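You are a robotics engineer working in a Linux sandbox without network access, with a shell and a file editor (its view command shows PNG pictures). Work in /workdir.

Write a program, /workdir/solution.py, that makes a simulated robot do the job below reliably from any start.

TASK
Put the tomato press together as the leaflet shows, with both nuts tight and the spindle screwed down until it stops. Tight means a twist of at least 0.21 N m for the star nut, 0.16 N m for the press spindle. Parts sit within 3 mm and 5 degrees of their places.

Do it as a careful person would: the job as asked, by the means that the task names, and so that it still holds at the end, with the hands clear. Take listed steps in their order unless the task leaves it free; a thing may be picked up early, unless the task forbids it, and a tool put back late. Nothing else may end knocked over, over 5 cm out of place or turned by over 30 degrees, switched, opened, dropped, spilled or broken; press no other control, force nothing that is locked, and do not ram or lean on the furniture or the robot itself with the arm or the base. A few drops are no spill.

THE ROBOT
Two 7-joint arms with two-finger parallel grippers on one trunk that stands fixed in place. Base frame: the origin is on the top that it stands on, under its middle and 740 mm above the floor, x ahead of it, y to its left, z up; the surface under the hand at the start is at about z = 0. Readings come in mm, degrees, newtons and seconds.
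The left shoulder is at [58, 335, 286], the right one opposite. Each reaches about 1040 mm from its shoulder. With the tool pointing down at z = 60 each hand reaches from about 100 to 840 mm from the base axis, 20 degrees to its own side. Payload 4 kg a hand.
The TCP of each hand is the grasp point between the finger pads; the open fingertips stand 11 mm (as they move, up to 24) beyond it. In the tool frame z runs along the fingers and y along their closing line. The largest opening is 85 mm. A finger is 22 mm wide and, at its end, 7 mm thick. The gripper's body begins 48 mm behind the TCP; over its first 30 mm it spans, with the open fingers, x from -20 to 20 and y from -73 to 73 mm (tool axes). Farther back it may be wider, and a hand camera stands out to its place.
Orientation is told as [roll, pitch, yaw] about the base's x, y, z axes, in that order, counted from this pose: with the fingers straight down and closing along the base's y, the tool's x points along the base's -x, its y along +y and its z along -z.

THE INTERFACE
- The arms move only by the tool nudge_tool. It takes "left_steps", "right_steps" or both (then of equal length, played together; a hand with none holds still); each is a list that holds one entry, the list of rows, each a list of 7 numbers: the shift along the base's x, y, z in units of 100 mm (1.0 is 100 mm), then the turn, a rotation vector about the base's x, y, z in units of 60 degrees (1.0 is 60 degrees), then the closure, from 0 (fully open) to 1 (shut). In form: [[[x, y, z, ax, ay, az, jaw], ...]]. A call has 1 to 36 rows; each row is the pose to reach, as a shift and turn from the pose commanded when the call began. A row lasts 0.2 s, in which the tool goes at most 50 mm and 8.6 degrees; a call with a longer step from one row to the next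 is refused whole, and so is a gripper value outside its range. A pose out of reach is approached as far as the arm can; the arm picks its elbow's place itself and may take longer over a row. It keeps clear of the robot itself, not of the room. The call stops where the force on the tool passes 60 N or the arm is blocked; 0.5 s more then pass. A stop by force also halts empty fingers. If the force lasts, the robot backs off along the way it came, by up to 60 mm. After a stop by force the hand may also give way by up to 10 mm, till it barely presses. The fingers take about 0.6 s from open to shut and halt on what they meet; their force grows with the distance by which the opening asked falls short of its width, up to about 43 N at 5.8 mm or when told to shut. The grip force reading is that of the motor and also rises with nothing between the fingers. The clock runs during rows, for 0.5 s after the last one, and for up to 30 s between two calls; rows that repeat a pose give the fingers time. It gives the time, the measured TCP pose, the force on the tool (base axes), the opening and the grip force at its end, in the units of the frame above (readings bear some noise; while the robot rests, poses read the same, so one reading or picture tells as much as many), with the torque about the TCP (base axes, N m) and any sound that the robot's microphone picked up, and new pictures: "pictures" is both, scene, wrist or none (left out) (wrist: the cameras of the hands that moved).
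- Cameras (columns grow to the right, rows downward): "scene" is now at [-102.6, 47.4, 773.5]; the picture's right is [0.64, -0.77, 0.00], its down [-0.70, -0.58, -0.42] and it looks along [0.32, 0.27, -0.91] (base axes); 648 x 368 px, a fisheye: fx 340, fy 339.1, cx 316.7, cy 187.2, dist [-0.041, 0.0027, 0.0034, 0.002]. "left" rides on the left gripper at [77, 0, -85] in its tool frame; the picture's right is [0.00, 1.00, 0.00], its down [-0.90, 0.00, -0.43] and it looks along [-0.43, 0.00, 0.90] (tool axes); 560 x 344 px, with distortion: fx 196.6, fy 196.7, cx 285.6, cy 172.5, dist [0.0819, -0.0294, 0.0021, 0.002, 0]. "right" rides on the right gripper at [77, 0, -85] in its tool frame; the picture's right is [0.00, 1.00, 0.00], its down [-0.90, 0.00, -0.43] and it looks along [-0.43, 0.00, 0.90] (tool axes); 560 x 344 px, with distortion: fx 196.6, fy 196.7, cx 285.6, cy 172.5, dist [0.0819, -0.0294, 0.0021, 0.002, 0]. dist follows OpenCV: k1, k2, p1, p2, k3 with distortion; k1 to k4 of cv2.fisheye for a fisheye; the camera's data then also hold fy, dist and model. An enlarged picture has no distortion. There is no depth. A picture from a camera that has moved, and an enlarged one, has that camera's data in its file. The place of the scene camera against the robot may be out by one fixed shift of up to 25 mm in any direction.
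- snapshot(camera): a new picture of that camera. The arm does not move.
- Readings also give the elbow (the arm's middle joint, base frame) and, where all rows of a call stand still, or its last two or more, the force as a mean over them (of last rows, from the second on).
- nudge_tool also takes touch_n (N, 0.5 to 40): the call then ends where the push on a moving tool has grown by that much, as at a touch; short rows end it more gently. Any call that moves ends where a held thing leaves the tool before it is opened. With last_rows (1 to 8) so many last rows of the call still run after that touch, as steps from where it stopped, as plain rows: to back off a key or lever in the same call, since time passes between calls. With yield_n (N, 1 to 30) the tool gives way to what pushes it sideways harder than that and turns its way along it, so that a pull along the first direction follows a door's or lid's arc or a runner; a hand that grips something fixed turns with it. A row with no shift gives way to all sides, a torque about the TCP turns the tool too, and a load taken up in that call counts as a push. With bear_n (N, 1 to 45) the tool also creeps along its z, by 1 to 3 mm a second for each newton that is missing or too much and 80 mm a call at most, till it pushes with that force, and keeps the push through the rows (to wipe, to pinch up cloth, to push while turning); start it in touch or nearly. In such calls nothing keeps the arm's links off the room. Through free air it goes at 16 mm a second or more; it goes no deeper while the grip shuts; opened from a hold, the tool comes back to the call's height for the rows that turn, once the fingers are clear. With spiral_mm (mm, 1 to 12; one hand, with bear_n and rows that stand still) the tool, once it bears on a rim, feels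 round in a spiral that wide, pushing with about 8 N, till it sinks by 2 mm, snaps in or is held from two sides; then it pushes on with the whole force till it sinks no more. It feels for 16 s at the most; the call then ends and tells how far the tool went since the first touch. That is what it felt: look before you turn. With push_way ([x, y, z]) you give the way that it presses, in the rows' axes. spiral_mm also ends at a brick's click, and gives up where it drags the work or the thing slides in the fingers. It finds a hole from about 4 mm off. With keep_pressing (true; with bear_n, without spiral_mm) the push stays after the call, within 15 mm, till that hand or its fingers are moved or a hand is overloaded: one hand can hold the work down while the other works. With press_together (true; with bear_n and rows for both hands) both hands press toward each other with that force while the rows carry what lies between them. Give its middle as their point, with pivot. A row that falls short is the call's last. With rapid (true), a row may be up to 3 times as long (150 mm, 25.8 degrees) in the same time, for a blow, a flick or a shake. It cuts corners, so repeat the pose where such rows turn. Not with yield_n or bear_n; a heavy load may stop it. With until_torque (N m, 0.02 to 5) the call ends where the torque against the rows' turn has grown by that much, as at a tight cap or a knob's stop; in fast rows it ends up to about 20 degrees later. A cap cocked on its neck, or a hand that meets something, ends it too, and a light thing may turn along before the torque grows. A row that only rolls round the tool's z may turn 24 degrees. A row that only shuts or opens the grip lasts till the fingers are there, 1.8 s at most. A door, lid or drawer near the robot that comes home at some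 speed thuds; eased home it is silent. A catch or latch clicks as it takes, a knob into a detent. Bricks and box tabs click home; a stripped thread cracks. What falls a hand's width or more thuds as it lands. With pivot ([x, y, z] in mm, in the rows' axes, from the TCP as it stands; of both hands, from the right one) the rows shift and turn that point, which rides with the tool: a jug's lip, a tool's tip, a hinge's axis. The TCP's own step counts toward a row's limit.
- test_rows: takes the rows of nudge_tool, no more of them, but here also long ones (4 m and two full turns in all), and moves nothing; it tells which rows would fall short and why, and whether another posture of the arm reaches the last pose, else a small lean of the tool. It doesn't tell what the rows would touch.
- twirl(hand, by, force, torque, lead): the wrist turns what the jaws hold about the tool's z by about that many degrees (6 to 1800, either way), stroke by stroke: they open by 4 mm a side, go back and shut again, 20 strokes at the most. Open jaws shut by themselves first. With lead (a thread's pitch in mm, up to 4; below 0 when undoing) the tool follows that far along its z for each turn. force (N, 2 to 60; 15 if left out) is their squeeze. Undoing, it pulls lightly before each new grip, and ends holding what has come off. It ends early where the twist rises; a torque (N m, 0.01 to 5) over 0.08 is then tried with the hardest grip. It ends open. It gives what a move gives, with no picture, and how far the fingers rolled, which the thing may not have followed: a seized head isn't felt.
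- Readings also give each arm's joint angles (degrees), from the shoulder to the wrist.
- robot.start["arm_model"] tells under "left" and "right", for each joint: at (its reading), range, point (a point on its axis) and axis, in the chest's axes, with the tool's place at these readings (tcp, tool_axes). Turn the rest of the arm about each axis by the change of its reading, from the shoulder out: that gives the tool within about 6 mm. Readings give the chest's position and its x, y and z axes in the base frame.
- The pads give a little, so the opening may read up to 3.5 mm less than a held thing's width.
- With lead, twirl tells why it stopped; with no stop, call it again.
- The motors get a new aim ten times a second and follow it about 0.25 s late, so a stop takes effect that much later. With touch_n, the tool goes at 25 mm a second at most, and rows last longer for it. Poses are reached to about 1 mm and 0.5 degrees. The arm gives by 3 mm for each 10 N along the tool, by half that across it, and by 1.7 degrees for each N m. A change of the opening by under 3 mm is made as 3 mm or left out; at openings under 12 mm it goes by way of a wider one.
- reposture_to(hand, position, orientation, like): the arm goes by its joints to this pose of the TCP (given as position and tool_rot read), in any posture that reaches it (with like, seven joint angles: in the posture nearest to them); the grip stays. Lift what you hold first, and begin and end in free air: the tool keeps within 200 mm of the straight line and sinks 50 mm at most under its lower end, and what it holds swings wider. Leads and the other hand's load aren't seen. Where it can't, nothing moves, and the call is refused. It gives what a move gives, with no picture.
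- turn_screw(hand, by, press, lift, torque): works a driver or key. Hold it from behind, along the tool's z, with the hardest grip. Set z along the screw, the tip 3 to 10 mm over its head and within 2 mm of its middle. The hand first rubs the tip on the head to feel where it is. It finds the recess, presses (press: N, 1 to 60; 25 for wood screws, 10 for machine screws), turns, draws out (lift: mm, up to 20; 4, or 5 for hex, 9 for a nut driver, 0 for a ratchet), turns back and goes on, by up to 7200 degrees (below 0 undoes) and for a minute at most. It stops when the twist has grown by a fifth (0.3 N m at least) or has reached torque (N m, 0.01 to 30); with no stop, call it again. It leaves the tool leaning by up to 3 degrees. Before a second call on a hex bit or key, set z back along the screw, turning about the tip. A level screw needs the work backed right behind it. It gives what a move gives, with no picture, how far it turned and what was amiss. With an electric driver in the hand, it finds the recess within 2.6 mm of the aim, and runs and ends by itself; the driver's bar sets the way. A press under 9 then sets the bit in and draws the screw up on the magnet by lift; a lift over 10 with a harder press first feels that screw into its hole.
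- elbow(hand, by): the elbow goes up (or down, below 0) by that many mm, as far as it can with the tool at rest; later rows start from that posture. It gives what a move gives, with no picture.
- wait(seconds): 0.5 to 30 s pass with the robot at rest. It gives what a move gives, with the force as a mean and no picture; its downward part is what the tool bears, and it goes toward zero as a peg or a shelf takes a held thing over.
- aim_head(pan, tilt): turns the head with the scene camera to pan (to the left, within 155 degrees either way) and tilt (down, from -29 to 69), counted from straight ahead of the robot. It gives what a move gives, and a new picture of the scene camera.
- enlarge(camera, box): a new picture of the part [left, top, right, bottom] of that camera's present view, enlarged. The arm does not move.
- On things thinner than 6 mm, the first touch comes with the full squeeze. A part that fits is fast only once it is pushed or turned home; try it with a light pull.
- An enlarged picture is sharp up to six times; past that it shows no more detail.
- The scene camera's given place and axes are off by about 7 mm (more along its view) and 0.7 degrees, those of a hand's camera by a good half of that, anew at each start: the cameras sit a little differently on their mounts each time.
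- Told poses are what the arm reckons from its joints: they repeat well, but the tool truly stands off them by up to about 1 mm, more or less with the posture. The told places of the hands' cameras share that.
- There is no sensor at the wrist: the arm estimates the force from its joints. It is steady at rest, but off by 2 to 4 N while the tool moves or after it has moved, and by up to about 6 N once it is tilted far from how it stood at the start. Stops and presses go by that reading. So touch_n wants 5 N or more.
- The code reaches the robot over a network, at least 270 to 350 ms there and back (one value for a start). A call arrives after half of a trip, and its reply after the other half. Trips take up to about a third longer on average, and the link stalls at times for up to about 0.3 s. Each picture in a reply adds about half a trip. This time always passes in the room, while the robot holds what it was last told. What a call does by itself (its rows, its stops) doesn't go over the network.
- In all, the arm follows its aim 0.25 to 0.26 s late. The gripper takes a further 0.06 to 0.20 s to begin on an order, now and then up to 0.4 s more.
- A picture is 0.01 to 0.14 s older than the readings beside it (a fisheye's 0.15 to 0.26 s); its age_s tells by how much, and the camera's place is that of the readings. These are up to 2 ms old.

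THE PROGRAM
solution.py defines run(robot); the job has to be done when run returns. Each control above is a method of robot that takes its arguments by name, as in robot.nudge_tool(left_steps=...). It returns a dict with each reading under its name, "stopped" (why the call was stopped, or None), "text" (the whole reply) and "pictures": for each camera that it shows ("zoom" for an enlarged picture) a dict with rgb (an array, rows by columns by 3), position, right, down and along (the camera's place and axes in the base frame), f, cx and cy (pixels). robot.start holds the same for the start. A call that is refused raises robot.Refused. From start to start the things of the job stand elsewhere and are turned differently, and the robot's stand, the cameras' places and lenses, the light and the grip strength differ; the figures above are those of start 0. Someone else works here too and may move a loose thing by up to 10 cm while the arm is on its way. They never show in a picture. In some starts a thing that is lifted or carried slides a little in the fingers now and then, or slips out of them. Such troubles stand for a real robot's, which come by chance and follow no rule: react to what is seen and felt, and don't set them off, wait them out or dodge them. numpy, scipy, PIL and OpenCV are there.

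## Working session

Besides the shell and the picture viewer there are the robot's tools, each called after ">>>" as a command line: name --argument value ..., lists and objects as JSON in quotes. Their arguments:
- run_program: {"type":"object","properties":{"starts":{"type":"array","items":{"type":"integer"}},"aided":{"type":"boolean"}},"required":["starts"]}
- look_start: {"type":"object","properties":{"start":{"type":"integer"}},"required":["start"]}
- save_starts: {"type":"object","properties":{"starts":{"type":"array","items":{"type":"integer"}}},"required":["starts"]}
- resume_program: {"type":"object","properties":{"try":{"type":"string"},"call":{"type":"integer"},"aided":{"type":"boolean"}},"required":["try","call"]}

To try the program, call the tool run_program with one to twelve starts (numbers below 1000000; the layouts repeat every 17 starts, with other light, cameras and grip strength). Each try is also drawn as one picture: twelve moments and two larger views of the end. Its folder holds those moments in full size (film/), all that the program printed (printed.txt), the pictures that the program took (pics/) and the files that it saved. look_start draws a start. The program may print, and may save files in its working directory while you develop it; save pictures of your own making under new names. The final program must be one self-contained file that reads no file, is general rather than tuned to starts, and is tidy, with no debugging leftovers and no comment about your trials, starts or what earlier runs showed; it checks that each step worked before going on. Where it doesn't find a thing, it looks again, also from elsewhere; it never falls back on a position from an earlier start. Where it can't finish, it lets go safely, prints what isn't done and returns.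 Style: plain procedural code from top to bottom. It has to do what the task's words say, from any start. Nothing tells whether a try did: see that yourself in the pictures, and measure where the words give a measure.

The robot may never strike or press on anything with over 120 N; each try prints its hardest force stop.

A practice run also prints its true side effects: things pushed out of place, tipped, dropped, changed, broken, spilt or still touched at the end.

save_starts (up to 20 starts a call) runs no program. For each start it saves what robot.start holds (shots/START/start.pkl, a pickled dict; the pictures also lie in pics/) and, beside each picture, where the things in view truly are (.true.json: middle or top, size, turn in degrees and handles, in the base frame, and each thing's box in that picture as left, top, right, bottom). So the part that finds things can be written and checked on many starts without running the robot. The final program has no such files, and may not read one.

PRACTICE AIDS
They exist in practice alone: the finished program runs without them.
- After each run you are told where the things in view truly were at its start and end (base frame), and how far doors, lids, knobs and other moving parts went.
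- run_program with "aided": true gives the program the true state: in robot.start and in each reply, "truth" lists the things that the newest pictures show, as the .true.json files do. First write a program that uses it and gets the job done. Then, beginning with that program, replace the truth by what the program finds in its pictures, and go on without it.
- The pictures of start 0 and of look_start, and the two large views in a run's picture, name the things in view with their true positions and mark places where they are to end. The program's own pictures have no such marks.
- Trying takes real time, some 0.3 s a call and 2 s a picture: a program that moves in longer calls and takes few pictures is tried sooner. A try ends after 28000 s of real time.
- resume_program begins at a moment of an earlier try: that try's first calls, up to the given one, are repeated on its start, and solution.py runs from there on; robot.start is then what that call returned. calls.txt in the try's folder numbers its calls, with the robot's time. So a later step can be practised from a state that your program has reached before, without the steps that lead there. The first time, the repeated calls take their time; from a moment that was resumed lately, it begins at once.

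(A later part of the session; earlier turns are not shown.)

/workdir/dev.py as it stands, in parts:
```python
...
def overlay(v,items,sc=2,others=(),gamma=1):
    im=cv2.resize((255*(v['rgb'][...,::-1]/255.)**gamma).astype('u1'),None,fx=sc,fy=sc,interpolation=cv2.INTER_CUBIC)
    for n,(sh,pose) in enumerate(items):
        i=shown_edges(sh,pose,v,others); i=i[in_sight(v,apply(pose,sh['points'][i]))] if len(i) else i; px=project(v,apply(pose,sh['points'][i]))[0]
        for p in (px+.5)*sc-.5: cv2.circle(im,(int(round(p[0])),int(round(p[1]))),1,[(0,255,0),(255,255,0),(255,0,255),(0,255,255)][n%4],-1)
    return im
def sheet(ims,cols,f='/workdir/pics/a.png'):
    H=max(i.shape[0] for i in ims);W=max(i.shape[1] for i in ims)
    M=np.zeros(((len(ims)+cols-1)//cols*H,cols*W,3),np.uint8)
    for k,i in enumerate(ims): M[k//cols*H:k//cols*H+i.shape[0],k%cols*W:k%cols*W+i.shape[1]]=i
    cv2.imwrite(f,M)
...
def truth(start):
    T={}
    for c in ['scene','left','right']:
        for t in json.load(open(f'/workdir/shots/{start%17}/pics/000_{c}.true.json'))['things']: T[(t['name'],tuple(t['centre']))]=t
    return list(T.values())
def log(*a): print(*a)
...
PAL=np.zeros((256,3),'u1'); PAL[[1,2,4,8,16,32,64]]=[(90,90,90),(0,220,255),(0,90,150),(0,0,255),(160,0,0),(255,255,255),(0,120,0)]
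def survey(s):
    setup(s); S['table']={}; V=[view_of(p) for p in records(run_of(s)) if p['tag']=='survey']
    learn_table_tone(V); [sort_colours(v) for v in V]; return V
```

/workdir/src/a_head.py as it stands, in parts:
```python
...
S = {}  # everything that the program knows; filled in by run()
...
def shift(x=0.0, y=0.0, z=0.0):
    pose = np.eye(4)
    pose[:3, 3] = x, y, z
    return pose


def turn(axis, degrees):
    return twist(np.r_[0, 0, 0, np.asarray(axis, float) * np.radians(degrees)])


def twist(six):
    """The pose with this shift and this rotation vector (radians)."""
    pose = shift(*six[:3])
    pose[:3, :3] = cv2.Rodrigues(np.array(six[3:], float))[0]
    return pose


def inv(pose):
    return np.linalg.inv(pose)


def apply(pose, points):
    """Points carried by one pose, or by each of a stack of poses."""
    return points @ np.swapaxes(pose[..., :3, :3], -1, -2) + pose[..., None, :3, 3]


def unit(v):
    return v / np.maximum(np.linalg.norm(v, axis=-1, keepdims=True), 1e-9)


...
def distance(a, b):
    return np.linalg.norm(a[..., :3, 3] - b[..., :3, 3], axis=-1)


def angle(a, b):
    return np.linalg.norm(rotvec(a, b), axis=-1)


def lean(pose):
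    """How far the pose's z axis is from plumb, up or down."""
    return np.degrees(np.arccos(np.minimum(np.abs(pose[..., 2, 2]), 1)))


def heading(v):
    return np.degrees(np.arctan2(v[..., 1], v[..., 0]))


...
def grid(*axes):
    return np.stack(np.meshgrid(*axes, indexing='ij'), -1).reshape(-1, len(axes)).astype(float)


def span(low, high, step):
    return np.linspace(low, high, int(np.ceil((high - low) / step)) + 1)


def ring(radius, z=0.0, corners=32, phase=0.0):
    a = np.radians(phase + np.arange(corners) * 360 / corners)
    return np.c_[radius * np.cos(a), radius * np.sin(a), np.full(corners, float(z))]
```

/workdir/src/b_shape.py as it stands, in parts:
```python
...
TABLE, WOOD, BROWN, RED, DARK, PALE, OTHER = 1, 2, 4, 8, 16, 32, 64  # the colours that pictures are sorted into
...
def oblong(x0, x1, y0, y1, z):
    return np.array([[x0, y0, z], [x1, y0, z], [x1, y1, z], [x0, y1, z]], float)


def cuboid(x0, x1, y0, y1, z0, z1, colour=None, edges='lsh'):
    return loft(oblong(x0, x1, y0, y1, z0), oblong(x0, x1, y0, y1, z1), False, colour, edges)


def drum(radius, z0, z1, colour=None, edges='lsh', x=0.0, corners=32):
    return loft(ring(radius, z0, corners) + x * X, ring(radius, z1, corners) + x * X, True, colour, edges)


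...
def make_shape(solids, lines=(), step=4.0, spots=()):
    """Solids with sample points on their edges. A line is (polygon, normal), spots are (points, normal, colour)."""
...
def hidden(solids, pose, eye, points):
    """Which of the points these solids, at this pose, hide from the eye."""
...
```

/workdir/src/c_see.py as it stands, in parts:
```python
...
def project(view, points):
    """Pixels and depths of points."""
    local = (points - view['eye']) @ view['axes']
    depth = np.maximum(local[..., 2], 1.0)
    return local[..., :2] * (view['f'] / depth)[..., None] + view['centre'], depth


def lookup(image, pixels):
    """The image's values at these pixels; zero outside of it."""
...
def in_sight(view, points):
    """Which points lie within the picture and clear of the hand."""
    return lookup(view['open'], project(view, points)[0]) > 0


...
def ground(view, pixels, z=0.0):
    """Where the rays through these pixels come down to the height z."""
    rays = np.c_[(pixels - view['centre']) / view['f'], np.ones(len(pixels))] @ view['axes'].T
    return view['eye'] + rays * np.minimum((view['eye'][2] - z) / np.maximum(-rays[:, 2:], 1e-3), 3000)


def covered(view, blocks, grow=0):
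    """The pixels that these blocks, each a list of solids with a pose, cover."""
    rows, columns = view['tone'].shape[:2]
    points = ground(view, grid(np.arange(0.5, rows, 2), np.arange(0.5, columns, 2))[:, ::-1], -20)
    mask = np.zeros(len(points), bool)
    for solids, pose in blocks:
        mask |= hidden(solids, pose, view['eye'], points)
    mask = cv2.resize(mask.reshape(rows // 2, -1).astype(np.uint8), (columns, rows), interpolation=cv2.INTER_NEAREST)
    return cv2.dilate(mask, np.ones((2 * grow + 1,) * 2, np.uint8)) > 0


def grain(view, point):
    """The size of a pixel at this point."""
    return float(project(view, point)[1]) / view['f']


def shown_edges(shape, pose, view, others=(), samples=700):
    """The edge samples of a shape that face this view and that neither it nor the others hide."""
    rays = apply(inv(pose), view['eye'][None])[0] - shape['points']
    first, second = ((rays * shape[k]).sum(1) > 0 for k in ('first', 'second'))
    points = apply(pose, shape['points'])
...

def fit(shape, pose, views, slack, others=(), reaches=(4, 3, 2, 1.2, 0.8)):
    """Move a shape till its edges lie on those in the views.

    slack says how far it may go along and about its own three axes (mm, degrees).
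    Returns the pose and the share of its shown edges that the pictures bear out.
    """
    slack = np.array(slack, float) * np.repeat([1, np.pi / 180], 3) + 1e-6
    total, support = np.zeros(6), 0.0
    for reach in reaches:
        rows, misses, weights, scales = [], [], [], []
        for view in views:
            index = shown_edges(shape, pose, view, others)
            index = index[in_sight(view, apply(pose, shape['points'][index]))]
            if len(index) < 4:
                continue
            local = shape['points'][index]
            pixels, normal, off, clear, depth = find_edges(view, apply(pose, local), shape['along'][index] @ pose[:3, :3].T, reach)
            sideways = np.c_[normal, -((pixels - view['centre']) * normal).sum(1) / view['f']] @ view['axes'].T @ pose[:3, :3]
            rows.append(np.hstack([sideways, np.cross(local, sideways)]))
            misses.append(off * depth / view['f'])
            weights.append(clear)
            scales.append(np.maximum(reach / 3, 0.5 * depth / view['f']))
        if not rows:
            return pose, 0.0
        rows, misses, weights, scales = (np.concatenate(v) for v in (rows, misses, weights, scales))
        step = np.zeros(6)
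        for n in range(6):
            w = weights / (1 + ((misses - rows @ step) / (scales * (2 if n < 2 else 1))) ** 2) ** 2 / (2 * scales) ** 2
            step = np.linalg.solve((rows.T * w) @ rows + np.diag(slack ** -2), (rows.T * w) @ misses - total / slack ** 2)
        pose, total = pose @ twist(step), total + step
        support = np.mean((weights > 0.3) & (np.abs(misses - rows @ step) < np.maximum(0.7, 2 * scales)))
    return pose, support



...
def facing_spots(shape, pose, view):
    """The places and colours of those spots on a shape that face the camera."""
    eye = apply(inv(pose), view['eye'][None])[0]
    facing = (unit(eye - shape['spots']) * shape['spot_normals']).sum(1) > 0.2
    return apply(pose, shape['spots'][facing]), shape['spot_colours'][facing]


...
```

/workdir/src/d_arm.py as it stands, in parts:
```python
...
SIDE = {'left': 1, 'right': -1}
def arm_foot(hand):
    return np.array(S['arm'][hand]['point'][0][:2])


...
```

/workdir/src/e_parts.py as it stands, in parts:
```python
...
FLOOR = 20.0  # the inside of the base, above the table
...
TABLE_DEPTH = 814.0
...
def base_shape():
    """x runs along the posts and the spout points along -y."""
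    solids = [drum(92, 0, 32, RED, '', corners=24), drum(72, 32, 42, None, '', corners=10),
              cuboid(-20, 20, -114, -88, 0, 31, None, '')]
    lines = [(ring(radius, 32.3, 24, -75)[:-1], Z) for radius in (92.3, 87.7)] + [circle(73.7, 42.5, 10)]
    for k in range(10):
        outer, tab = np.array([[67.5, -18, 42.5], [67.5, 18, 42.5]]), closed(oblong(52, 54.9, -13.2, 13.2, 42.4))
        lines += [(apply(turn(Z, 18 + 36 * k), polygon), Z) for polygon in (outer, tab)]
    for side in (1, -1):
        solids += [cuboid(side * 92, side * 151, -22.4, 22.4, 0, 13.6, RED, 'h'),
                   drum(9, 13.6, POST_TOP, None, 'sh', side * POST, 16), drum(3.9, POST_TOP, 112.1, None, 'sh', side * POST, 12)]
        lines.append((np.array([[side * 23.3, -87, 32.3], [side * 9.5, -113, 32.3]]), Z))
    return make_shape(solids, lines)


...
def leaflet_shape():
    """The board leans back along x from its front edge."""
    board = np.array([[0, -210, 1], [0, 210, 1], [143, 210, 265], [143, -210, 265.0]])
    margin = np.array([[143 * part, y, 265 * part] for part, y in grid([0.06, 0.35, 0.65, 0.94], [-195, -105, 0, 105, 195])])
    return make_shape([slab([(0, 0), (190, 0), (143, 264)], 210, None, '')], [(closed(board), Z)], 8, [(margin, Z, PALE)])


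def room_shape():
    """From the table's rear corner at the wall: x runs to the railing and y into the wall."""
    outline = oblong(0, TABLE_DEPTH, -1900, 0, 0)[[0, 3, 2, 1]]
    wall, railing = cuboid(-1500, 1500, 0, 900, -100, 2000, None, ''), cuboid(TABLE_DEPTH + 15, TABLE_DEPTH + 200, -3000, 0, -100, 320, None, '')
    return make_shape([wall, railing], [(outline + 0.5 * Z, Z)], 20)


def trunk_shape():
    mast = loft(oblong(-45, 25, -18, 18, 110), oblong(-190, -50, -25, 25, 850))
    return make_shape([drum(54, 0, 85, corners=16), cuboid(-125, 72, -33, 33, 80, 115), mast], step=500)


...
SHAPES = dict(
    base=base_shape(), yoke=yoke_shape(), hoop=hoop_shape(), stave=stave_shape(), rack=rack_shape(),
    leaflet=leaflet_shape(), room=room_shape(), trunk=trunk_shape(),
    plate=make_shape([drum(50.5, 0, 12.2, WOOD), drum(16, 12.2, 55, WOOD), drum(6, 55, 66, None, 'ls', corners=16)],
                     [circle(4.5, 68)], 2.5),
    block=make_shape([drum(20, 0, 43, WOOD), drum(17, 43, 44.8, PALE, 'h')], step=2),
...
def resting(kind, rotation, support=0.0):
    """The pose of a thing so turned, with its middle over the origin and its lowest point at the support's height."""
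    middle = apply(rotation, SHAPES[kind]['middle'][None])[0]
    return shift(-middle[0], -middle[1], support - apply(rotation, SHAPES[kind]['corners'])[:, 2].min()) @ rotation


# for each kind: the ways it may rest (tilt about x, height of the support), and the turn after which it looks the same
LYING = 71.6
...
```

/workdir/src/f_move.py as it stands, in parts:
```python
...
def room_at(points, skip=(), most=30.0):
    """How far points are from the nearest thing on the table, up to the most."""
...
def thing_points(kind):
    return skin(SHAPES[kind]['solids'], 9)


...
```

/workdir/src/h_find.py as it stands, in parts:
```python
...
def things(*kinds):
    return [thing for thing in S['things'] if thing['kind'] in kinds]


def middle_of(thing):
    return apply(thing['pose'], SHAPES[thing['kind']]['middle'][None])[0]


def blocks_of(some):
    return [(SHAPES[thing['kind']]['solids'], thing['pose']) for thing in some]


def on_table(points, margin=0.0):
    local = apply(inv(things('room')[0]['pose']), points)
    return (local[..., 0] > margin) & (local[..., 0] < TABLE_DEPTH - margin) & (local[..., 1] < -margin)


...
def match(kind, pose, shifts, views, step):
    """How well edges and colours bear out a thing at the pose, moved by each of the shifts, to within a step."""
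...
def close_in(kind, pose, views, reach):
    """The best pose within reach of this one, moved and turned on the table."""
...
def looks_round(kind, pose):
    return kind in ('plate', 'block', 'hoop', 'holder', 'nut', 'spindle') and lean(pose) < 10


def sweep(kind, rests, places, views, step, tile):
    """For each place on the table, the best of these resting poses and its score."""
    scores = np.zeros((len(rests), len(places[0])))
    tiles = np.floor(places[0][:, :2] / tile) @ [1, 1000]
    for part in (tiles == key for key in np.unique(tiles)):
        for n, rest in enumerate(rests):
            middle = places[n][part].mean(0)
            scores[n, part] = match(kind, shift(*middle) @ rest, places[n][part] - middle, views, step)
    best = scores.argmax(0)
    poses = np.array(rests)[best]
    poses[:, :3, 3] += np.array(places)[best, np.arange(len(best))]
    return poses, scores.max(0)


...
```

View /workdir/pics/a.png

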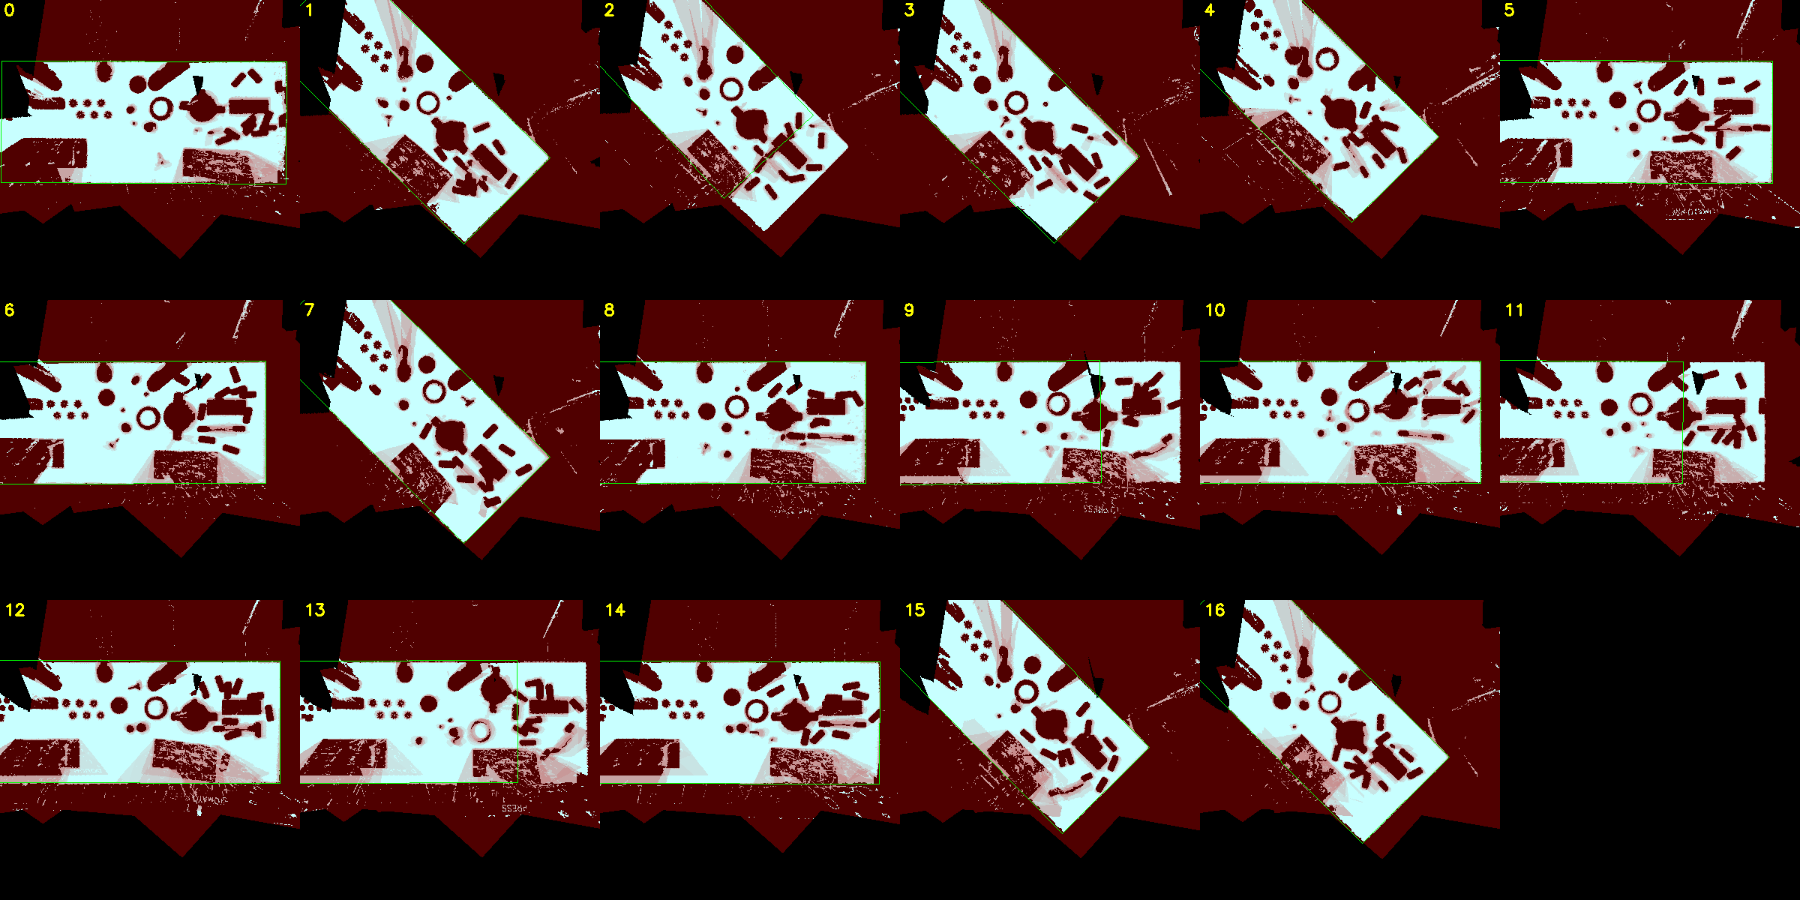

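```bash
cd /workdir && python3 - <<'E'
import re
s=open('src/h_find.py').read()
a=s.index('def sweep(')
s=s[:a]+'''def sweep(kind, rests, places, views, step):
    """For each place on the table, the best of these resting poses and its score."""
    scores = np.zeros((len(rests), len(places)))
    tiles = np.floor(places[:, :2] / max(0.45 * views[0]['eye'][2], 2 * SHAPES[kind]['radius'])) @ [1, 1000]
    for part in (tiles == key for key in np.unique(tiles)):
        middle = places[part].mean(0)
        facing = [view for view in views if in_sight(view, places[part] + 10 * Z).any() or kind == 'leaflet']
        for n, rest in enumerate(rests if facing else []):
            scores[n, part] = match(kind, shift(*middle) @ rest, places[part] - middle, facing, step)
    poses = np.array(rests)[scores.argmax(0)]
    poses[:, :3, 3] += places
    return poses, scores.max(0)


def find_room(views):
    """The table with the wall at its end and the railing along its front, from where its colour shows."""
    seen = np.zeros(len(CELLS), np.uint8)
    for view in views:
        seen |= at_cells(view, (view['colour'] == TABLE) & view['open'])
    cells = CELLS[cv2.morphologyEx(seen.reshape(MAP_SIZE, -1), cv2.MORPH_OPEN, np.ones((9, 9), np.uint8)).ravel() > 0]
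    across = {a: np.percentile(cells @ turn(Z, a)[:3, 0], [0.5, 99.5]) for a in span(-90, 45, 0.5)}
    a = min(across, key=lambda a: np.ptp(across[a]))
    pose = turn(Z, a) @ shift(across[a].mean() - TABLE_DEPTH / 2, np.percentile(cells @ turn(Z, a)[:3, 1], 99.7) + 5)
    return dict(kind='room', pose=fit(SHAPES['room'], pose, views, [10, 10, 0, 0, 0, 1], reaches=(14, 8, 5, 3))[0])


def at_cells(view, mask):
    """Which cells of the table's map show within this mask."""
    pixels, depth = project(view, CELLS)
    return (lookup(255 * mask.astype(np.uint8), pixels) == 255) & (depth > 50) & (depth < 1000)


def find_leaflets(views):
    room = things('room')[0]['pose']
    places = apply(room, grid(span(400, 700, 20), span(-2000, -200, 20), [0]))
    poses, scores = sweep('leaflet', [turn(Z, heading(room[:, 0]) + a) for a in span(-15, 15, 5)], places, views, 18)
    found = []
    for _ in range(2):
        pose, score = close_in('leaflet', close_in('leaflet', poses[scores.argmax()], views, 24)[0], views, 8)
        scores[distance(poses, pose) < 420] = 0
        log('leaflet', round(score, 2), pose[:2, 3], heading(pose[:, 0]))  #dev
        if score > 0.22:
            found.append(dict(kind='leaflet', pose=fit(SHAPES['leaflet'], pose, views, [4, 4, 0, 0, 0, 1], reaches=(6, 4, 3))[0]))
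    return found


def neighbours(thing):
    """The things that may hide a part of this one."""
    return [other for other in S['things'] if other is not thing and other['kind'] != 'room'
            and np.linalg.norm(middle_of(other) - middle_of(thing)) < SHAPES[other['kind']]['radius'] + SHAPES[thing['kind']]['radius'] + 130]


def colours_seen(thing, views):
    """How much of a thing is in sight, and which shares of that have its own colour and the table's."""
    found, wanted, most = [], [], 0.0
    for view in views:
        points, colours = facing_spots(SHAPES[thing['kind']], thing['pose'], view)
        shown = in_sight(view, points)
        for solids, pose in blocks_of(neighbours(thing) + [thing]) if shown.any() else []:
            shown[shown] = ~hidden(solids, pose, view['eye'], points[shown] + 1.5 * unit(view['eye'] - points[shown]))
        columns, rows = np.round(project(view, points[shown])[0]).astype(int).T
        found += list(view['colour'][rows, columns])
        wanted += list(colours[shown])
        most = max(most, shown.mean() if len(shown) else 0.0)
    found, wanted = np.array(found, np.uint8), np.array(wanted, np.uint8)
    return (most, np.mean(found & wanted > 0), np.mean(found == TABLE)) if len(found) else (0.0, 0.0, 0.0)


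def level_slack(pose, mm, degrees):
    """The slack, in a thing's own axes, for sliding and turning on the table."""
    upright = np.abs(pose[2, :3]) > 0.9
    return np.r_[mm * ~upright, degrees * upright]


def settle(thing, views, reach):
    """Fit a thing to the views. Returns the share of its edges that they bear out."""
    kind, pose, shape = thing['kind'], thing['pose'], SHAPES[thing['kind']]
    fine = max(0.8, 0.6 * min(grain(view, middle_of(thing)) + 99 * (not in_sight(view, apply(pose, shape['spots'])).any()) for view in views))
    options = dict(others=blocks_of(neighbours(thing)), reaches=np.geomspace(max(reach, fine), fine, 5))
    if kind == 'spindle' and lean(pose) > 10:
        frame = turn(X, -lean(pose))
        pose, support = fit(shape, pose, views, [5, 5, 0, 0, 0, 6], frame=frame, **options)
    elif kind == 'stave':
        side = np.abs(pose[2, :3]).argmax()
        level = twist(np.r_[0, 0, 0, np.cross(pose[:3, side] * np.sign(pose[2, side]), Z)]) @ pose
        level[:3, 3] = *pose[:2, 3], (16, 5, 50)[side]
        level[:3, :3] = Rotation.from_matrix(level[:3, :3]).as_matrix()
        free, free_support = fit(shape, pose, views, [6, 6, 6, 8, 8, 8], **options)
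        pose, support = fit(shape, level, views, level_slack(level, 5, 6), **options)
        if free_support > support + 0.07 and free[2, 3] > level[2, 3] + 2:
            pose, support = free, free_support
    else:
        pose, support = fit(shape, pose, views, level_slack(pose, 5, 0 if looks_round(kind, pose) else 4), **options)
    thing['pose'] = pose
    return support


def explain(view, some):
    """Close the pixels that these things account for."""
    for thing in some:
        own = np.bitwise_or.reduce(SHAPES[thing['kind']]['spot_colours']) if thing['kind'] in COUNTS else 255
        size = 1 + int(np.clip(1.5 / grain(view, middle_of(thing)), 1, 6)) + 4 * (thing['kind'] not in COUNTS)
        view['open'] = view['open'] & ~(covered(view, blocks_of([thing]), size) & ((view['colour'] != WOOD) | (own & WOOD > 0)))


def discover(kind, views, rest_of):
    """Search what is left of the views for more things of a kind."""
    colour, anchor, tilts, period = SIGNS[kind]
    radius = SHAPES[kind]['radius']
    step = np.clip(radius / 10, 3.5, 9)
    poses, scores = [np.zeros((0, 4, 4))], [np.zeros(0)]
    signs = [np.argwhere(cv2.erode((view['colour'] & colour > 0) * view['open'], np.ones((3, 3), np.uint8)))[:, ::-1] for view in rest_of]
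    for tilt, support in tilts:
        rest = resting(kind, turn(X, tilt), support)
        x, y, z = apply(rest, np.array([anchor], float))[0]
        places = np.vstack([ground(view, pixels, z) for view, pixels in zip(rest_of, signs)])
        places = np.unique(np.round(places[on_table(places, 5)] / step) @ [1, 1j, 0]) * step
        if len(places) > 3:
            yaws = [0] if looks_round(kind, rest) else span(0, period, np.degrees(1.6 * step / radius))[1:]
            found = sweep(kind, [turn(Z, a) @ shift(-x, -y) @ rest for a in yaws], np.c_[places.real, places.imag, 0 * places.real], rest_of, step)
            poses, scores = poses + [found[0]], scores + [found[1]]
    poses, scores = np.vstack(poses), np.concatenate(scores)
    for _ in range(3 * COUNTS[kind] + 1):
        if not len(scores) or scores.max() < 0.1:
            break
        guess = poses[scores.argmax()]
        pose, score = close_in(kind, guess, rest_of, step)
        thing = dict(kind=kind, pose=pose)
        support = settle(thing, views, step)
        shown, own, bare = colours_seen(thing, views)
        good = score > 0.17 and support > 0.5 and own > 0.65 and shown > 0.2
        log('  ', kind, middle_of(thing).round(), 'coarse %.2f score %.2f support %.2f shown %.2f own %.2f bare %.2f' % (scores.max(), score, support, shown, own, bare), good)  #dev
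        scores[(distance(poses, guess) < 3 * step) & (angle(poses, guess) < 25)] = 0
        if good:
            S['things'].append(thing)
            for view in rest_of:
                explain(view, [thing])
            points = apply(poses, np.array([anchor], float))[:, 0]
            left = [in_sight(view, points) & (lookup(255 * (view['colour'] & colour > 0).astype(np.uint8), project(view, points)[0]) > 127) for view in rest_of]
            before = [in_sight(view, points) for view in views]
            scores *= np.sum(left, 0) > 0.5 * np.sum(before, 0)
            if len(things(kind)) >= COUNTS[kind]:
                break
'''
open('src/h_find.py','w').write(s)
s=open('src/e_parts.py').read()
a=s.index('# for each kind: the ways')
s=s[:a]+'''# for each kind: a colour that it shows at a point, the ways it may rest (tilt about x, height of the support)
# and the turn after which it looks the same
LYING = 71.6
UPRIGHT = [(0, 0)]
SIGNS = dict(base=(RED, (0, 0, FLOOR), UPRIGHT, 360), yoke=(RED, (40, 0, 55), UPRIGHT, 180), rack=(BROWN, (0, 0, 26), UPRIGHT, 180),
             plate=(WOOD, (0, 0, 12), UPRIGHT, 0), hoop=(PALE | DARK, (65, 0, 16), UPRIGHT, 0),
             block=(WOOD | PALE, (0, 0, 30), UPRIGHT, 0), holder=(BROWN, (17, 0, 35), UPRIGHT, 0),
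             spindle=(DARK, (0, 0, 64), [(LYING, 0), (0, 4)], 360), nut=(DARK, (0, 0, 15), UPRIGHT, 0),
             stave=(WOOD, (0, 0, 0), [(90, 0), (90, 12), (90, 26), (0, 0)], 180))
COUNTS = dict(base=1, yoke=1, rack=1, plate=1, hoop=1, block=1, holder=1, spindle=1, nut=2, stave=10)

MAP_SIZE = 420  # the table's map, in cells of 5 mm
CELLS = grid(np.arange(MAP_SIZE) * 5 - 700, np.arange(MAP_SIZE) * 5 - 700, [0])
'''
s=s.replace("leaflet=leaflet_shape(), room=room_shape(), trunk=trunk_shape(),","leaflet=leaflet_shape(), room=room_shape(), trunk=trunk_shape(), column=make_shape([drum(47, 0, 300, corners=12)], step=500),")
open('src/e_parts.py','w').write(s)
s=open('src/c_see.py').read()
s=s.replace('''reaches=(4, 3, 2, 1.2, 0.8)):
    """Move a shape till its edges lie on those in the views.

    slack says how far it may go along and about its own three axes (mm, degrees).''','''reaches=(4, 3, 2, 1.2, 0.8), frame=np.eye(4)):
    """Move a shape till its edges lie on those in the views.

    slack says how far it may go along and about the three axes of a frame that rides with it (mm, degrees).''')
s=s.replace("view['axes'].T @ pose[:3, :3]\n            rows.append(np.hstack([sideways, np.cross(local, sideways)]))","view['axes'].T @ (pose @ frame)[:3, :3]\n            rows.append(np.hstack([sideways, np.cross(apply(inv(frame), local), sideways)]))")
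s=s.replace("pose, total = pose @ twist(step), total + step","pose, total = pose @ frame @ twist(step) @ inv(frame), total + step")
a=s.index('def covered('); b=s.index('def grain(')
s=s[:a]+'''def covered(view, blocks, grow=0):
    """The pixels that these blocks, each a list of solids with a pose, cover."""
    mask = np.zeros(view['tone'].shape[:2], np.uint8)
    for solids, pose in blocks:
        for solid in solids:
            corners = apply(pose, np.vstack([solid['low'], solid['high']]))
            depth = (corners - view['eye']) @ view['axes'][:, 2] - 8
            if depth.max() < 0:
                continue
            a, b = (v.ravel() for v in np.meshgrid(np.flatnonzero(depth >= 0), np.flatnonzero(depth < 0)))
            cuts = corners[a] + (depth[a] / (depth[a] - depth[b]))[:, None] * (corners[b] - corners[a])
            pixels = project(view, np.vstack([corners[depth >= 0], cuts]))[0]
            frame = oblong(-1, mask.shape[1], -1, mask.shape[0], 0)[:, :2].astype(np.float32)
            area, outline = cv2.intersectConvexConvex(cv2.convexHull(pixels.astype(np.float32)), frame)
            if area > 0:
                cv2.fillConvexPoly(mask, cv2.convexHull(np.round(outline * 4).astype(np.int32)), 1, shift=2)
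    return cv2.dilate(mask, np.ones((2 * grow + 1,) * 2, np.uint8)) > 0


'''+s[b:]
open('src/c_see.py','w').write(s)
E
cat > t24.py <<'E'
from dev import *
import dev
NAMES={'basket stave':'stave','basket hoop':'hoop','press base':'base','press yoke':'yoke','pressing plate':'plate','star nut':'nut','thrust block':'block'}
def compare(s):
    out=[]
    for t in truth(s):
        k=NAMES.get(t['name']); 
        if not k: continue
        c=np.array(t['centre']); m=[middle_of(x) for x in things(k)]
        d=[np.linalg.norm(x-c) for x in m]
        if not d or min(d)>4: out.append(f"{k}@{c.astype(int).tolist()}:"+(str((m[np.argmin(d)]-c).round().astype(int).tolist()) if d else 'none'))
    print(s,{k:len(things(k)) for k in COUNTS if len(things(k))!=COUNTS[k]},out)
if __name__=='__main__':
  ims=[]; args=[int(a) for a in sys.argv[1:]]
  if len(args)!=1: dev.log=lambda *a:None
  for s in args or range(17):
    V=survey(s); t=time.time()
    S['things']=[find_room(V),dict(kind='trunk',pose=np.eye(4))]+[dict(kind='column',pose=shift(*arm_foot(h))) for h in SIDE]; S['things']+=find_leaflets(V)
    R=[dict(v) for v in V]
    for v in R: explain(v,S['things']); v['open']&=on_table(ground(v,np.indices(v['open'].shape)[::-1].reshape(2,-1).T,0),-60).reshape(v['open'].shape)
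    T=[time.time()-t]
    for k in COUNTS: t=time.time(); discover(k,V,R); T.append(time.time()-t)
    compare(s); 
    if len(args)==1:
        print(np.round(T,1)); sheet([overlay(v,[(SHAPES[t['kind']],t['pose']) for t in things(*COUNTS)],1.5) for v in (V[-5],V[-3],V[-1])]+[cv2.resize(PAL[v['colour']]*v['open'][...,None],None,fx=1.5,fy=1.5) for v in (R[-5],)],2)
E
python3 t24.py 11
```

```text
leaflet 0.39 [496.03 523.7 ] -2.4335107705452574
leaflet 0.35 [ 419.19 -479.81] -0.4690840443824357
   base [263. 490.  56.] coarse 0.49 score 0.31 support 0.59 shown 0.47 own 0.59 bare 0.15 False
   base [279. 493.  56.] coarse 0.38 score 0.22 support 0.52 shown 0.45 own 0.60 bare 0.24 False
   base [288. 492.  56.] coarse 0.33 score 0.22 support 0.54 shown 0.56 own 0.65 bare 0.14 True
   yoke [352. 767.  32.] coarse 0.41 score 0.37 support 0.64 shown 1.00 own 0.92 bare 0.00 True
   rack [210. 796.  13.] coarse 0.52 score 0.41 support 0.76 shown 1.00 own 0.74 bare 0.13 True
   plate [216.  26.  33.] coarse 0.45 score 0.39 support 0.72 shown 1.00 own 0.87 bare 0.00 True
   hoop [199. 227.   8.] coarse 0.64 score 0.53 support 0.79 shown 1.00 own 1.00 bare 0.00 True
   block [379.  30.  22.] coarse 0.21 score 0.21 support 0.57 shown 0.71 own 0.72 bare 0.06 True
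   holder [346. 138.  17.] coarse 0.31 score 0.35 support 0.67 shown 1.00 own 0.90 bare 0.00 True
   spindle [510. 204.  18.] coarse 0.34 score 0.31 support 0.61 shown 1.00 own 0.95 bare 0.05 True
   nut [326. 250.  11.] coarse 0.28 score 0.28 support 0.66 shown 1.00 own 0.86 bare 0.14 True
   nut [401. 283.  11.] coarse 0.25 score 0.27 support 0.65 shown 1.00 own 0.81 bare 0.19 True
   stave [310. 887.  15.] coarse 0.50 score 0.40 support 0.80 shown 1.00 own 0.84 bare 0.00 True
   stave [  1. 703.   9.] coarse 0.49 score 0.43 support 0.82 shown 1.00 own 0.88 bare 0.00 True
   stave [418. 560.   5.] coarse 0.49 score 0.41 support 0.74 shown 1.00 own 0.90 bare 0.00 True
   stave [ 40. 901.   5.] coarse 0.47 score 0.42 support 0.82 shown 1.00 own 0.82 bare 0.00 True
   stave [435. 877.   5.] coarse 0.47 score 0.42 support 0.71 shown 1.00 own 0.91 bare 0.00 True
   stave [417. 817.  17.] coarse 0.44 score 0.35 support 0.64 shown 1.00 own 0.91 bare 0.00 True
   stave [405. 751.   5.] coarse 0.43 score 0.42 support 0.73 shown 0.92 own 0.90 bare 0.00 True
   stave [ 66. 495.   5.] coarse 0.41 score 0.41 support 0.79 shown 1.00 own 0.77 bare 0.05 True
   stave [ -84. -383.   32.] coarse 0.23 score 0.21 support 0.49 shown 0.75 own 0.72 bare 0.06 False
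   stave [  -26. -1090.     5.] coarse 0.19 score 0.16 support 0.46 shown 0.83 own 0.75 bare 0.00 False
   stave [  -3. -958.   31.] coarse 0.19 score 0.15 support 0.57 shown 0.67 own 0.81 bare 0.00 False
   stave [  -17. -1077.     5.] coarse 0.18 score 0.15 support 0.33 shown 0.83 own 0.50 bare 0.05 False
   stave [ -26. -993.    5.] coarse 0.18 score 0.16 support 0.65 shown 0.71 own 0.82 bare 0.00 False
   stave [ -82. -358.   32.] coarse 0.18 score 0.15 support 0.48 shown 0.75 own 0.56 bare 0.00 False
   stave [ -17. -980.   16.] coarse 0.17 score 0.15 support 0.66 shown 0.71 own 0.82 bare 0.00 False
   stave [   -5. -1053.    32.] coarse 0.16 score 0.14 support 0.44 shown 0.83 own 0.50 bare 0.00 False
   stave [ -83. -358.   31.] coarse 0.15 score 0.15 support 0.48 shown 0.75 own 0.56 bare 0.00 False
   stave [ -16. -971.   16.] coarse 0.15 score 0.13 support 0.61 shown 0.67 own 0.81 bare 0.00 False
   stave [ -43. -988.    5.] coarse 0.15 score 0.13 support 0.22 shown 0.54 own 1.00 bare 0.00 False
   stave [ -15. -979.   17.] coarse 0.15 score 0.15 support 0.65 shown 0.71 own 0.82 bare 0.00 False
   stave [ -17. -963.    5.] coarse 0.14 score 0.12 support 0.32 shown 0.58 own 0.43 bare 0.36 False
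   stave [ -37. -973.   15.] coarse 0.14 score 0.12 support 0.34 shown 0.50 own 0.92 bare 0.00 False
   stave [ -55. -992.    5.] coarse 0.13 score 0.13 support 0.39 shown 0.46 own 1.00 bare 0.00 False
   stave [193. 859.  30.] coarse 0.13 score 0.12 support 0.68 shown 1.00 own 0.06 bare 0.00 False
   stave [ -27. -963.    5.] coarse 0.13 score 0.12 support 0.38 shown 0.54 own 0.54 bare 0.31 False
   stave [ -25. -974.    5.] coarse 0.12 score 0.10 support 0.52 shown 0.58 own 0.71 bare 0.00 False
   stave [  -54. -1020.     5.] coarse 0.12 score 0.09 support 0.32 shown 0.62 own 0.73 bare 0.00 False
   stave [  -5. -964.   29.] coarse 0.11 score 0.13 support 0.63 shown 0.71 own 0.82 bare 0.00 False
   stave [   5. -954.   31.] coarse 0.11 score 0.10 support 0.49 shown 0.71 own 0.76 bare 0.06 False
   stave [  -26. -1018.     5.] coarse 0.11 score 0.09 support 0.50 shown 0.83 own 0.55 bare 0.00 False
   stave [ -83. -378.    5.] coarse 0.11 score 0.07 support 0.29 shown 0.58 own 0.29 bare 0.50 False
11 {'stave': 8} ['base@[266, 490, 56]:[22, 2, 0]', 'stave@[0, 706, 5]:[1, -3, 4]', 'stave@[421, 824, 10]:[-4, -7, 7]', 'stave@[391, 974, 5]:[44, -97, 0]', 'stave@[422, 561, 5]:[-4, -1, 0]', 'stave@[313, 892, 12]:[-3, -5, 3]', 'stave@[410, 751, 5]:[-5, 0, 0]', 'stave@[207, 1046, 5]:[103, -159, 10]', 'stave@[65, 487, 5]:[1, 8, 0]', 'stave@[42, 905, 5]:[-2, -4, 0]', 'yoke@[355, 770, 32]:[-3, -3, 0]']
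[2.5 2.7 0.6 0.6 0.3 0.2 0.2 0.1 1.1 0.1 4.3]
```

View /workdir/pics/a.png

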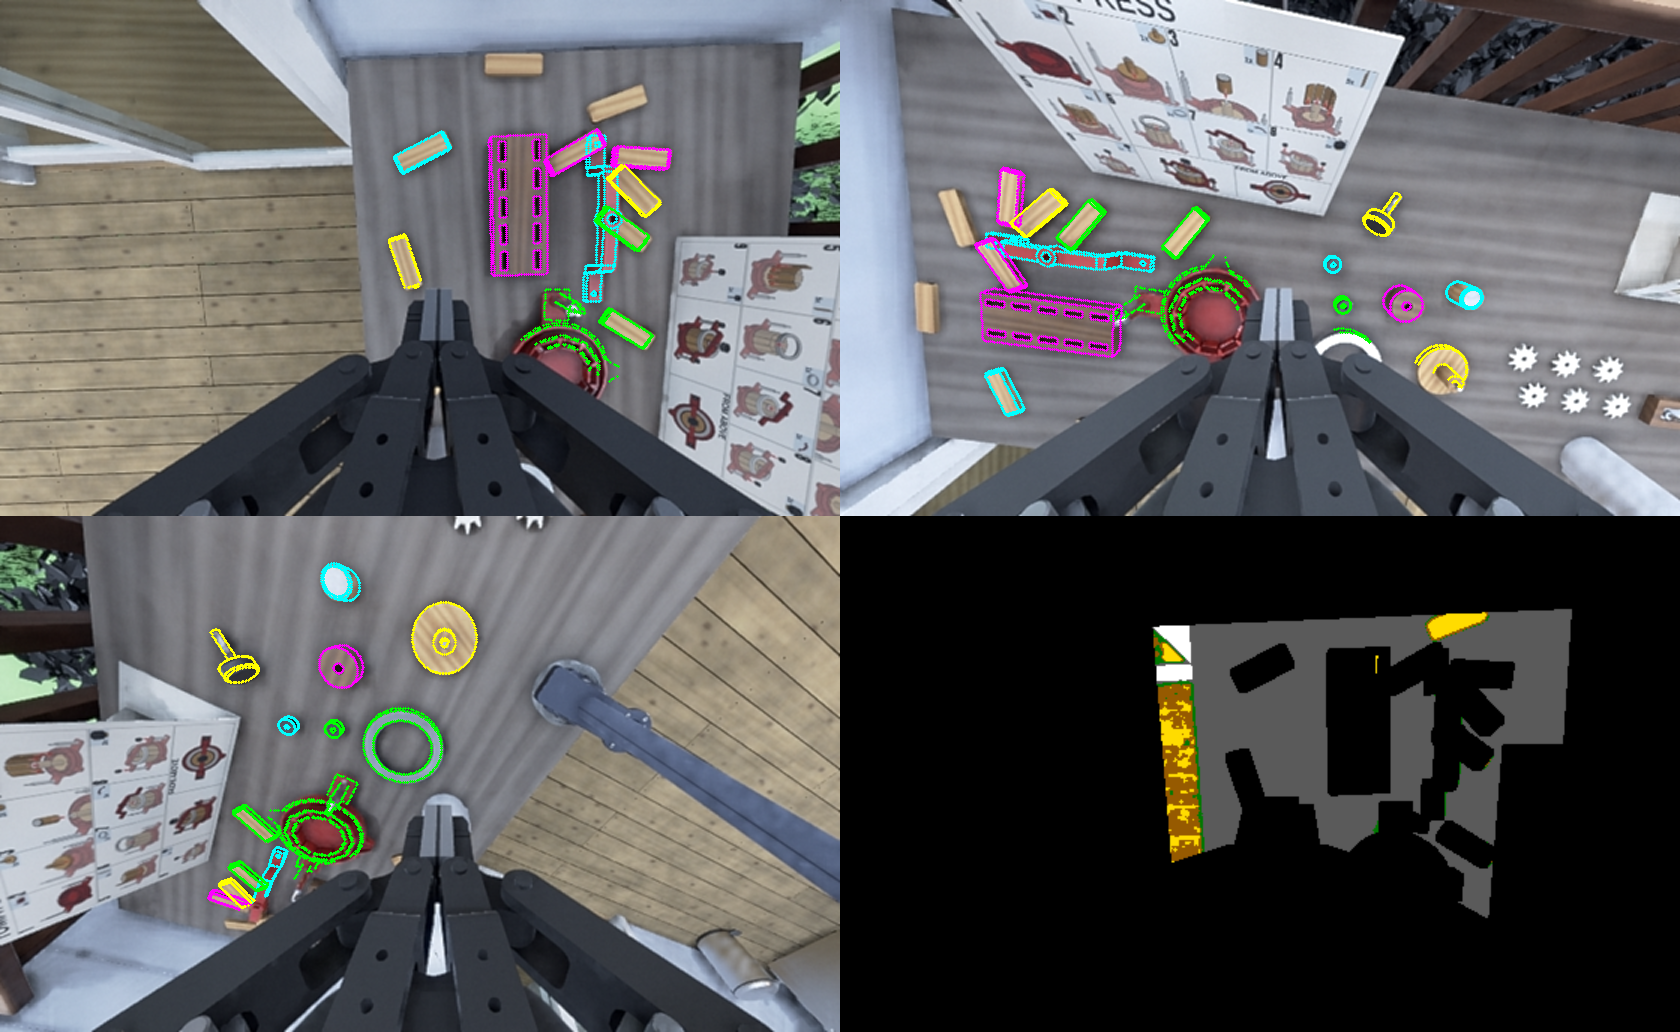

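```bash
cd /workdir && python3 - <<'E'
s=open('src/e_parts.py').read()
s=s.replace("drum(92, 0, 32, RED, '', corners=24)","drum(92, 0, 32, None, '', corners=24)").replace("-22.4, 22.4, 0, 13.6, RED, 'h')","-22.4, 22.4, 0, 13.6, None, 'h')")
s=s.replace("    return make_shape(solids, lines)\n","    tops = np.vstack([ring(80, 32.5, 16), ring(35, 42.5, 8), grid([-140, -110, 110, 140], [-14, 14], [14])])\n    return make_shape(solids, lines, spots=[(tops, Z, RED)])\n")
open('src/e_parts.py','w').write(s)
s=open('src/h_find.py').read()
a=s.index('def settle('); b=s.index('def explain(')
s=s[:a]+'''def best_view(thing, views):
    """The view that shows a thing in the most detail, and the size of a pixel there, counted larger if a part is out of sight."""
    corners = apply(thing['pose'], SHAPES[thing['kind']]['corners'])
    sizes = [grain(view, middle_of(thing)) / max(in_sight(view, corners).mean(), 1e-3) ** 2 for view in views]
    return views[np.argmin(sizes)], min(sizes)


def settle(thing, views, reach):
    """Fit a thing to the best of the views. Returns the share of its edges that this bears out."""
    kind, pose, shape = thing['kind'], thing['pose'], SHAPES[thing['kind']]
    view, thing['blur'] = best_view(thing, views)
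    fine = max(0.8, 0.6 * grain(view, middle_of(thing)))
    options = dict(others=blocks_of(neighbours(thing)), reaches=np.geomspace(max(reach, 2 * fine), fine, 5))
    if kind == 'spindle' and lean(pose) > 10:
        pose, support = fit(shape, pose, [view], [5, 5, 0, 0, 0, 6], frame=inv(pose) @ shift(*middle_of(thing)), **options)
    elif kind == 'stave':
        side = np.abs(pose[2, :3]).argmax()
        level = twist(np.r_[0, 0, 0, np.cross(pose[:3, side] * np.sign(pose[2, side]), Z)]) @ pose
        level = twist(np.r_[0, 0, 0, np.cross(level[:3, side] * np.sign(pose[2, side]), Z)]) @ level
        level[:3, 3] = ground(view, project(view, pose[None, :3, 3])[0], (16, 5, 50)[side])[0]
        free, free_support = fit(shape, pose, [view], [6, 6, 6, 8, 8, 8], **options)
        pose, support = fit(shape, level, [view], level_slack(level, 5, 6), **options)
        sunk = room_at(apply(pose, thing_points(kind)), [thing]).min() < -3.5
        if free_support > support + (-0.05 if sunk else 0.08) and free[2, 3] > level[2, 3] + 2 + 2 * fine:
            pose, support = free, free_support
    else:
        pose, support = fit(shape, pose, [view], level_slack(pose, 5, 0 if looks_round(kind, pose) else 4), **options)
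    thing['pose'] = pose
    return support


'''+s[b:]
s=s.replace("shown, own, bare = colours_seen(thing, views)\n        good","shown, own, bare = colours_seen(thing, [best_view(thing, views)[0]])\n        good")
s+='''

def unexplained(view):
    """A copy of the view in which only the table, and what is on it but not yet known, is open."""
    rest = dict(view, open=view['open'] & covered(view, [([cuboid(4, TABLE_DEPTH - 4, -1900, -2, 0, 1)], things('room')[0]['pose'])]))
    explain(rest, [thing for thing in S['things'] if thing['kind'] != 'room'])
    return rest
'''
open('src/h_find.py','w').write(s)
s=open('t24.py').read()
a=s.index('    R=[dict'); b=s.index('    T=[time')
s=s[:a]+'    R=[unexplained(v) for v in V]\n'+s[b:]
s=s.replace('min(d)>4','min(d)>9')
open('t24.py','w').write(s)
E
time python3 t24.py
```

```text
0 {'block': 0} ['stave@[315, 952, 10]:[-1, -6, 7]', 'block@[234, 164, 23]:none']
1 {'stave': 9} ['stave@[573, 428, 50]:[129, -8, -45]', 'stave@[716, 390, 14]:[5, 2, -9]']
2 {} []
3 {'rack': 0} []
4 {'nut': 1, 'stave': 8} ['stave@[225, 513, 50]:[92, -30, -45]', 'stave@[50, 437, 5]:[183, -36, 0]', 'nut@[421, 136, 11]:[-169, -105, 0]']
5 {'holder': 0} ['stave@[300, 782, 5]:[-2, -4, 10]', 'stave@[40, 806, 5]:[2, -6, 18]']
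6 {} ['stave@[32, 511, 5]:[-1, -9, 0]']
7 {} []
8 {'stave': 9} ['stave@[310, 771, 5]:[4, -31, 11]']
9 {'stave': 9} ['stave@[107, 921, 11]:[-2, -7, 9]', 'stave@[99, 629, 5]:[-53, 158, 0]']
10 {'stave': 8} ['stave@[279, 1082, 5]:[-3, -11, 9]', 'stave@[64, 763, 50]:[-5, -55, -45]', 'stave@[113, 797, 50]:[-54, -89, -45]']
11 {} ['stave@[313, 892, 12]:[-3, -4, 9]']
12 {'nut': 1, 'stave': 9} ['stave@[576, 794, 5]:[-179, 50, 0]', 'nut@[52, 445, 11]:[72, 135, 0]']
13 {} ['stave@[203, 1143, 5]:[0, -9, 0]', 'stave@[53, 858, 5]:[4, -10, 15]', 'stave@[303, 858, 5]:[5, -8, 0]']
14 {'nut': 1} []
15 {'holder': 0, 'spindle': 0} []
16 {'stave': 8} ['stave@[566, 438, 50]:[83, -88, -45]', 'stave@[473, 579, 50]:[-54, -62, -45]']
real	3m2.:00s
user	3m25.251s
sys	0m0.314s
```

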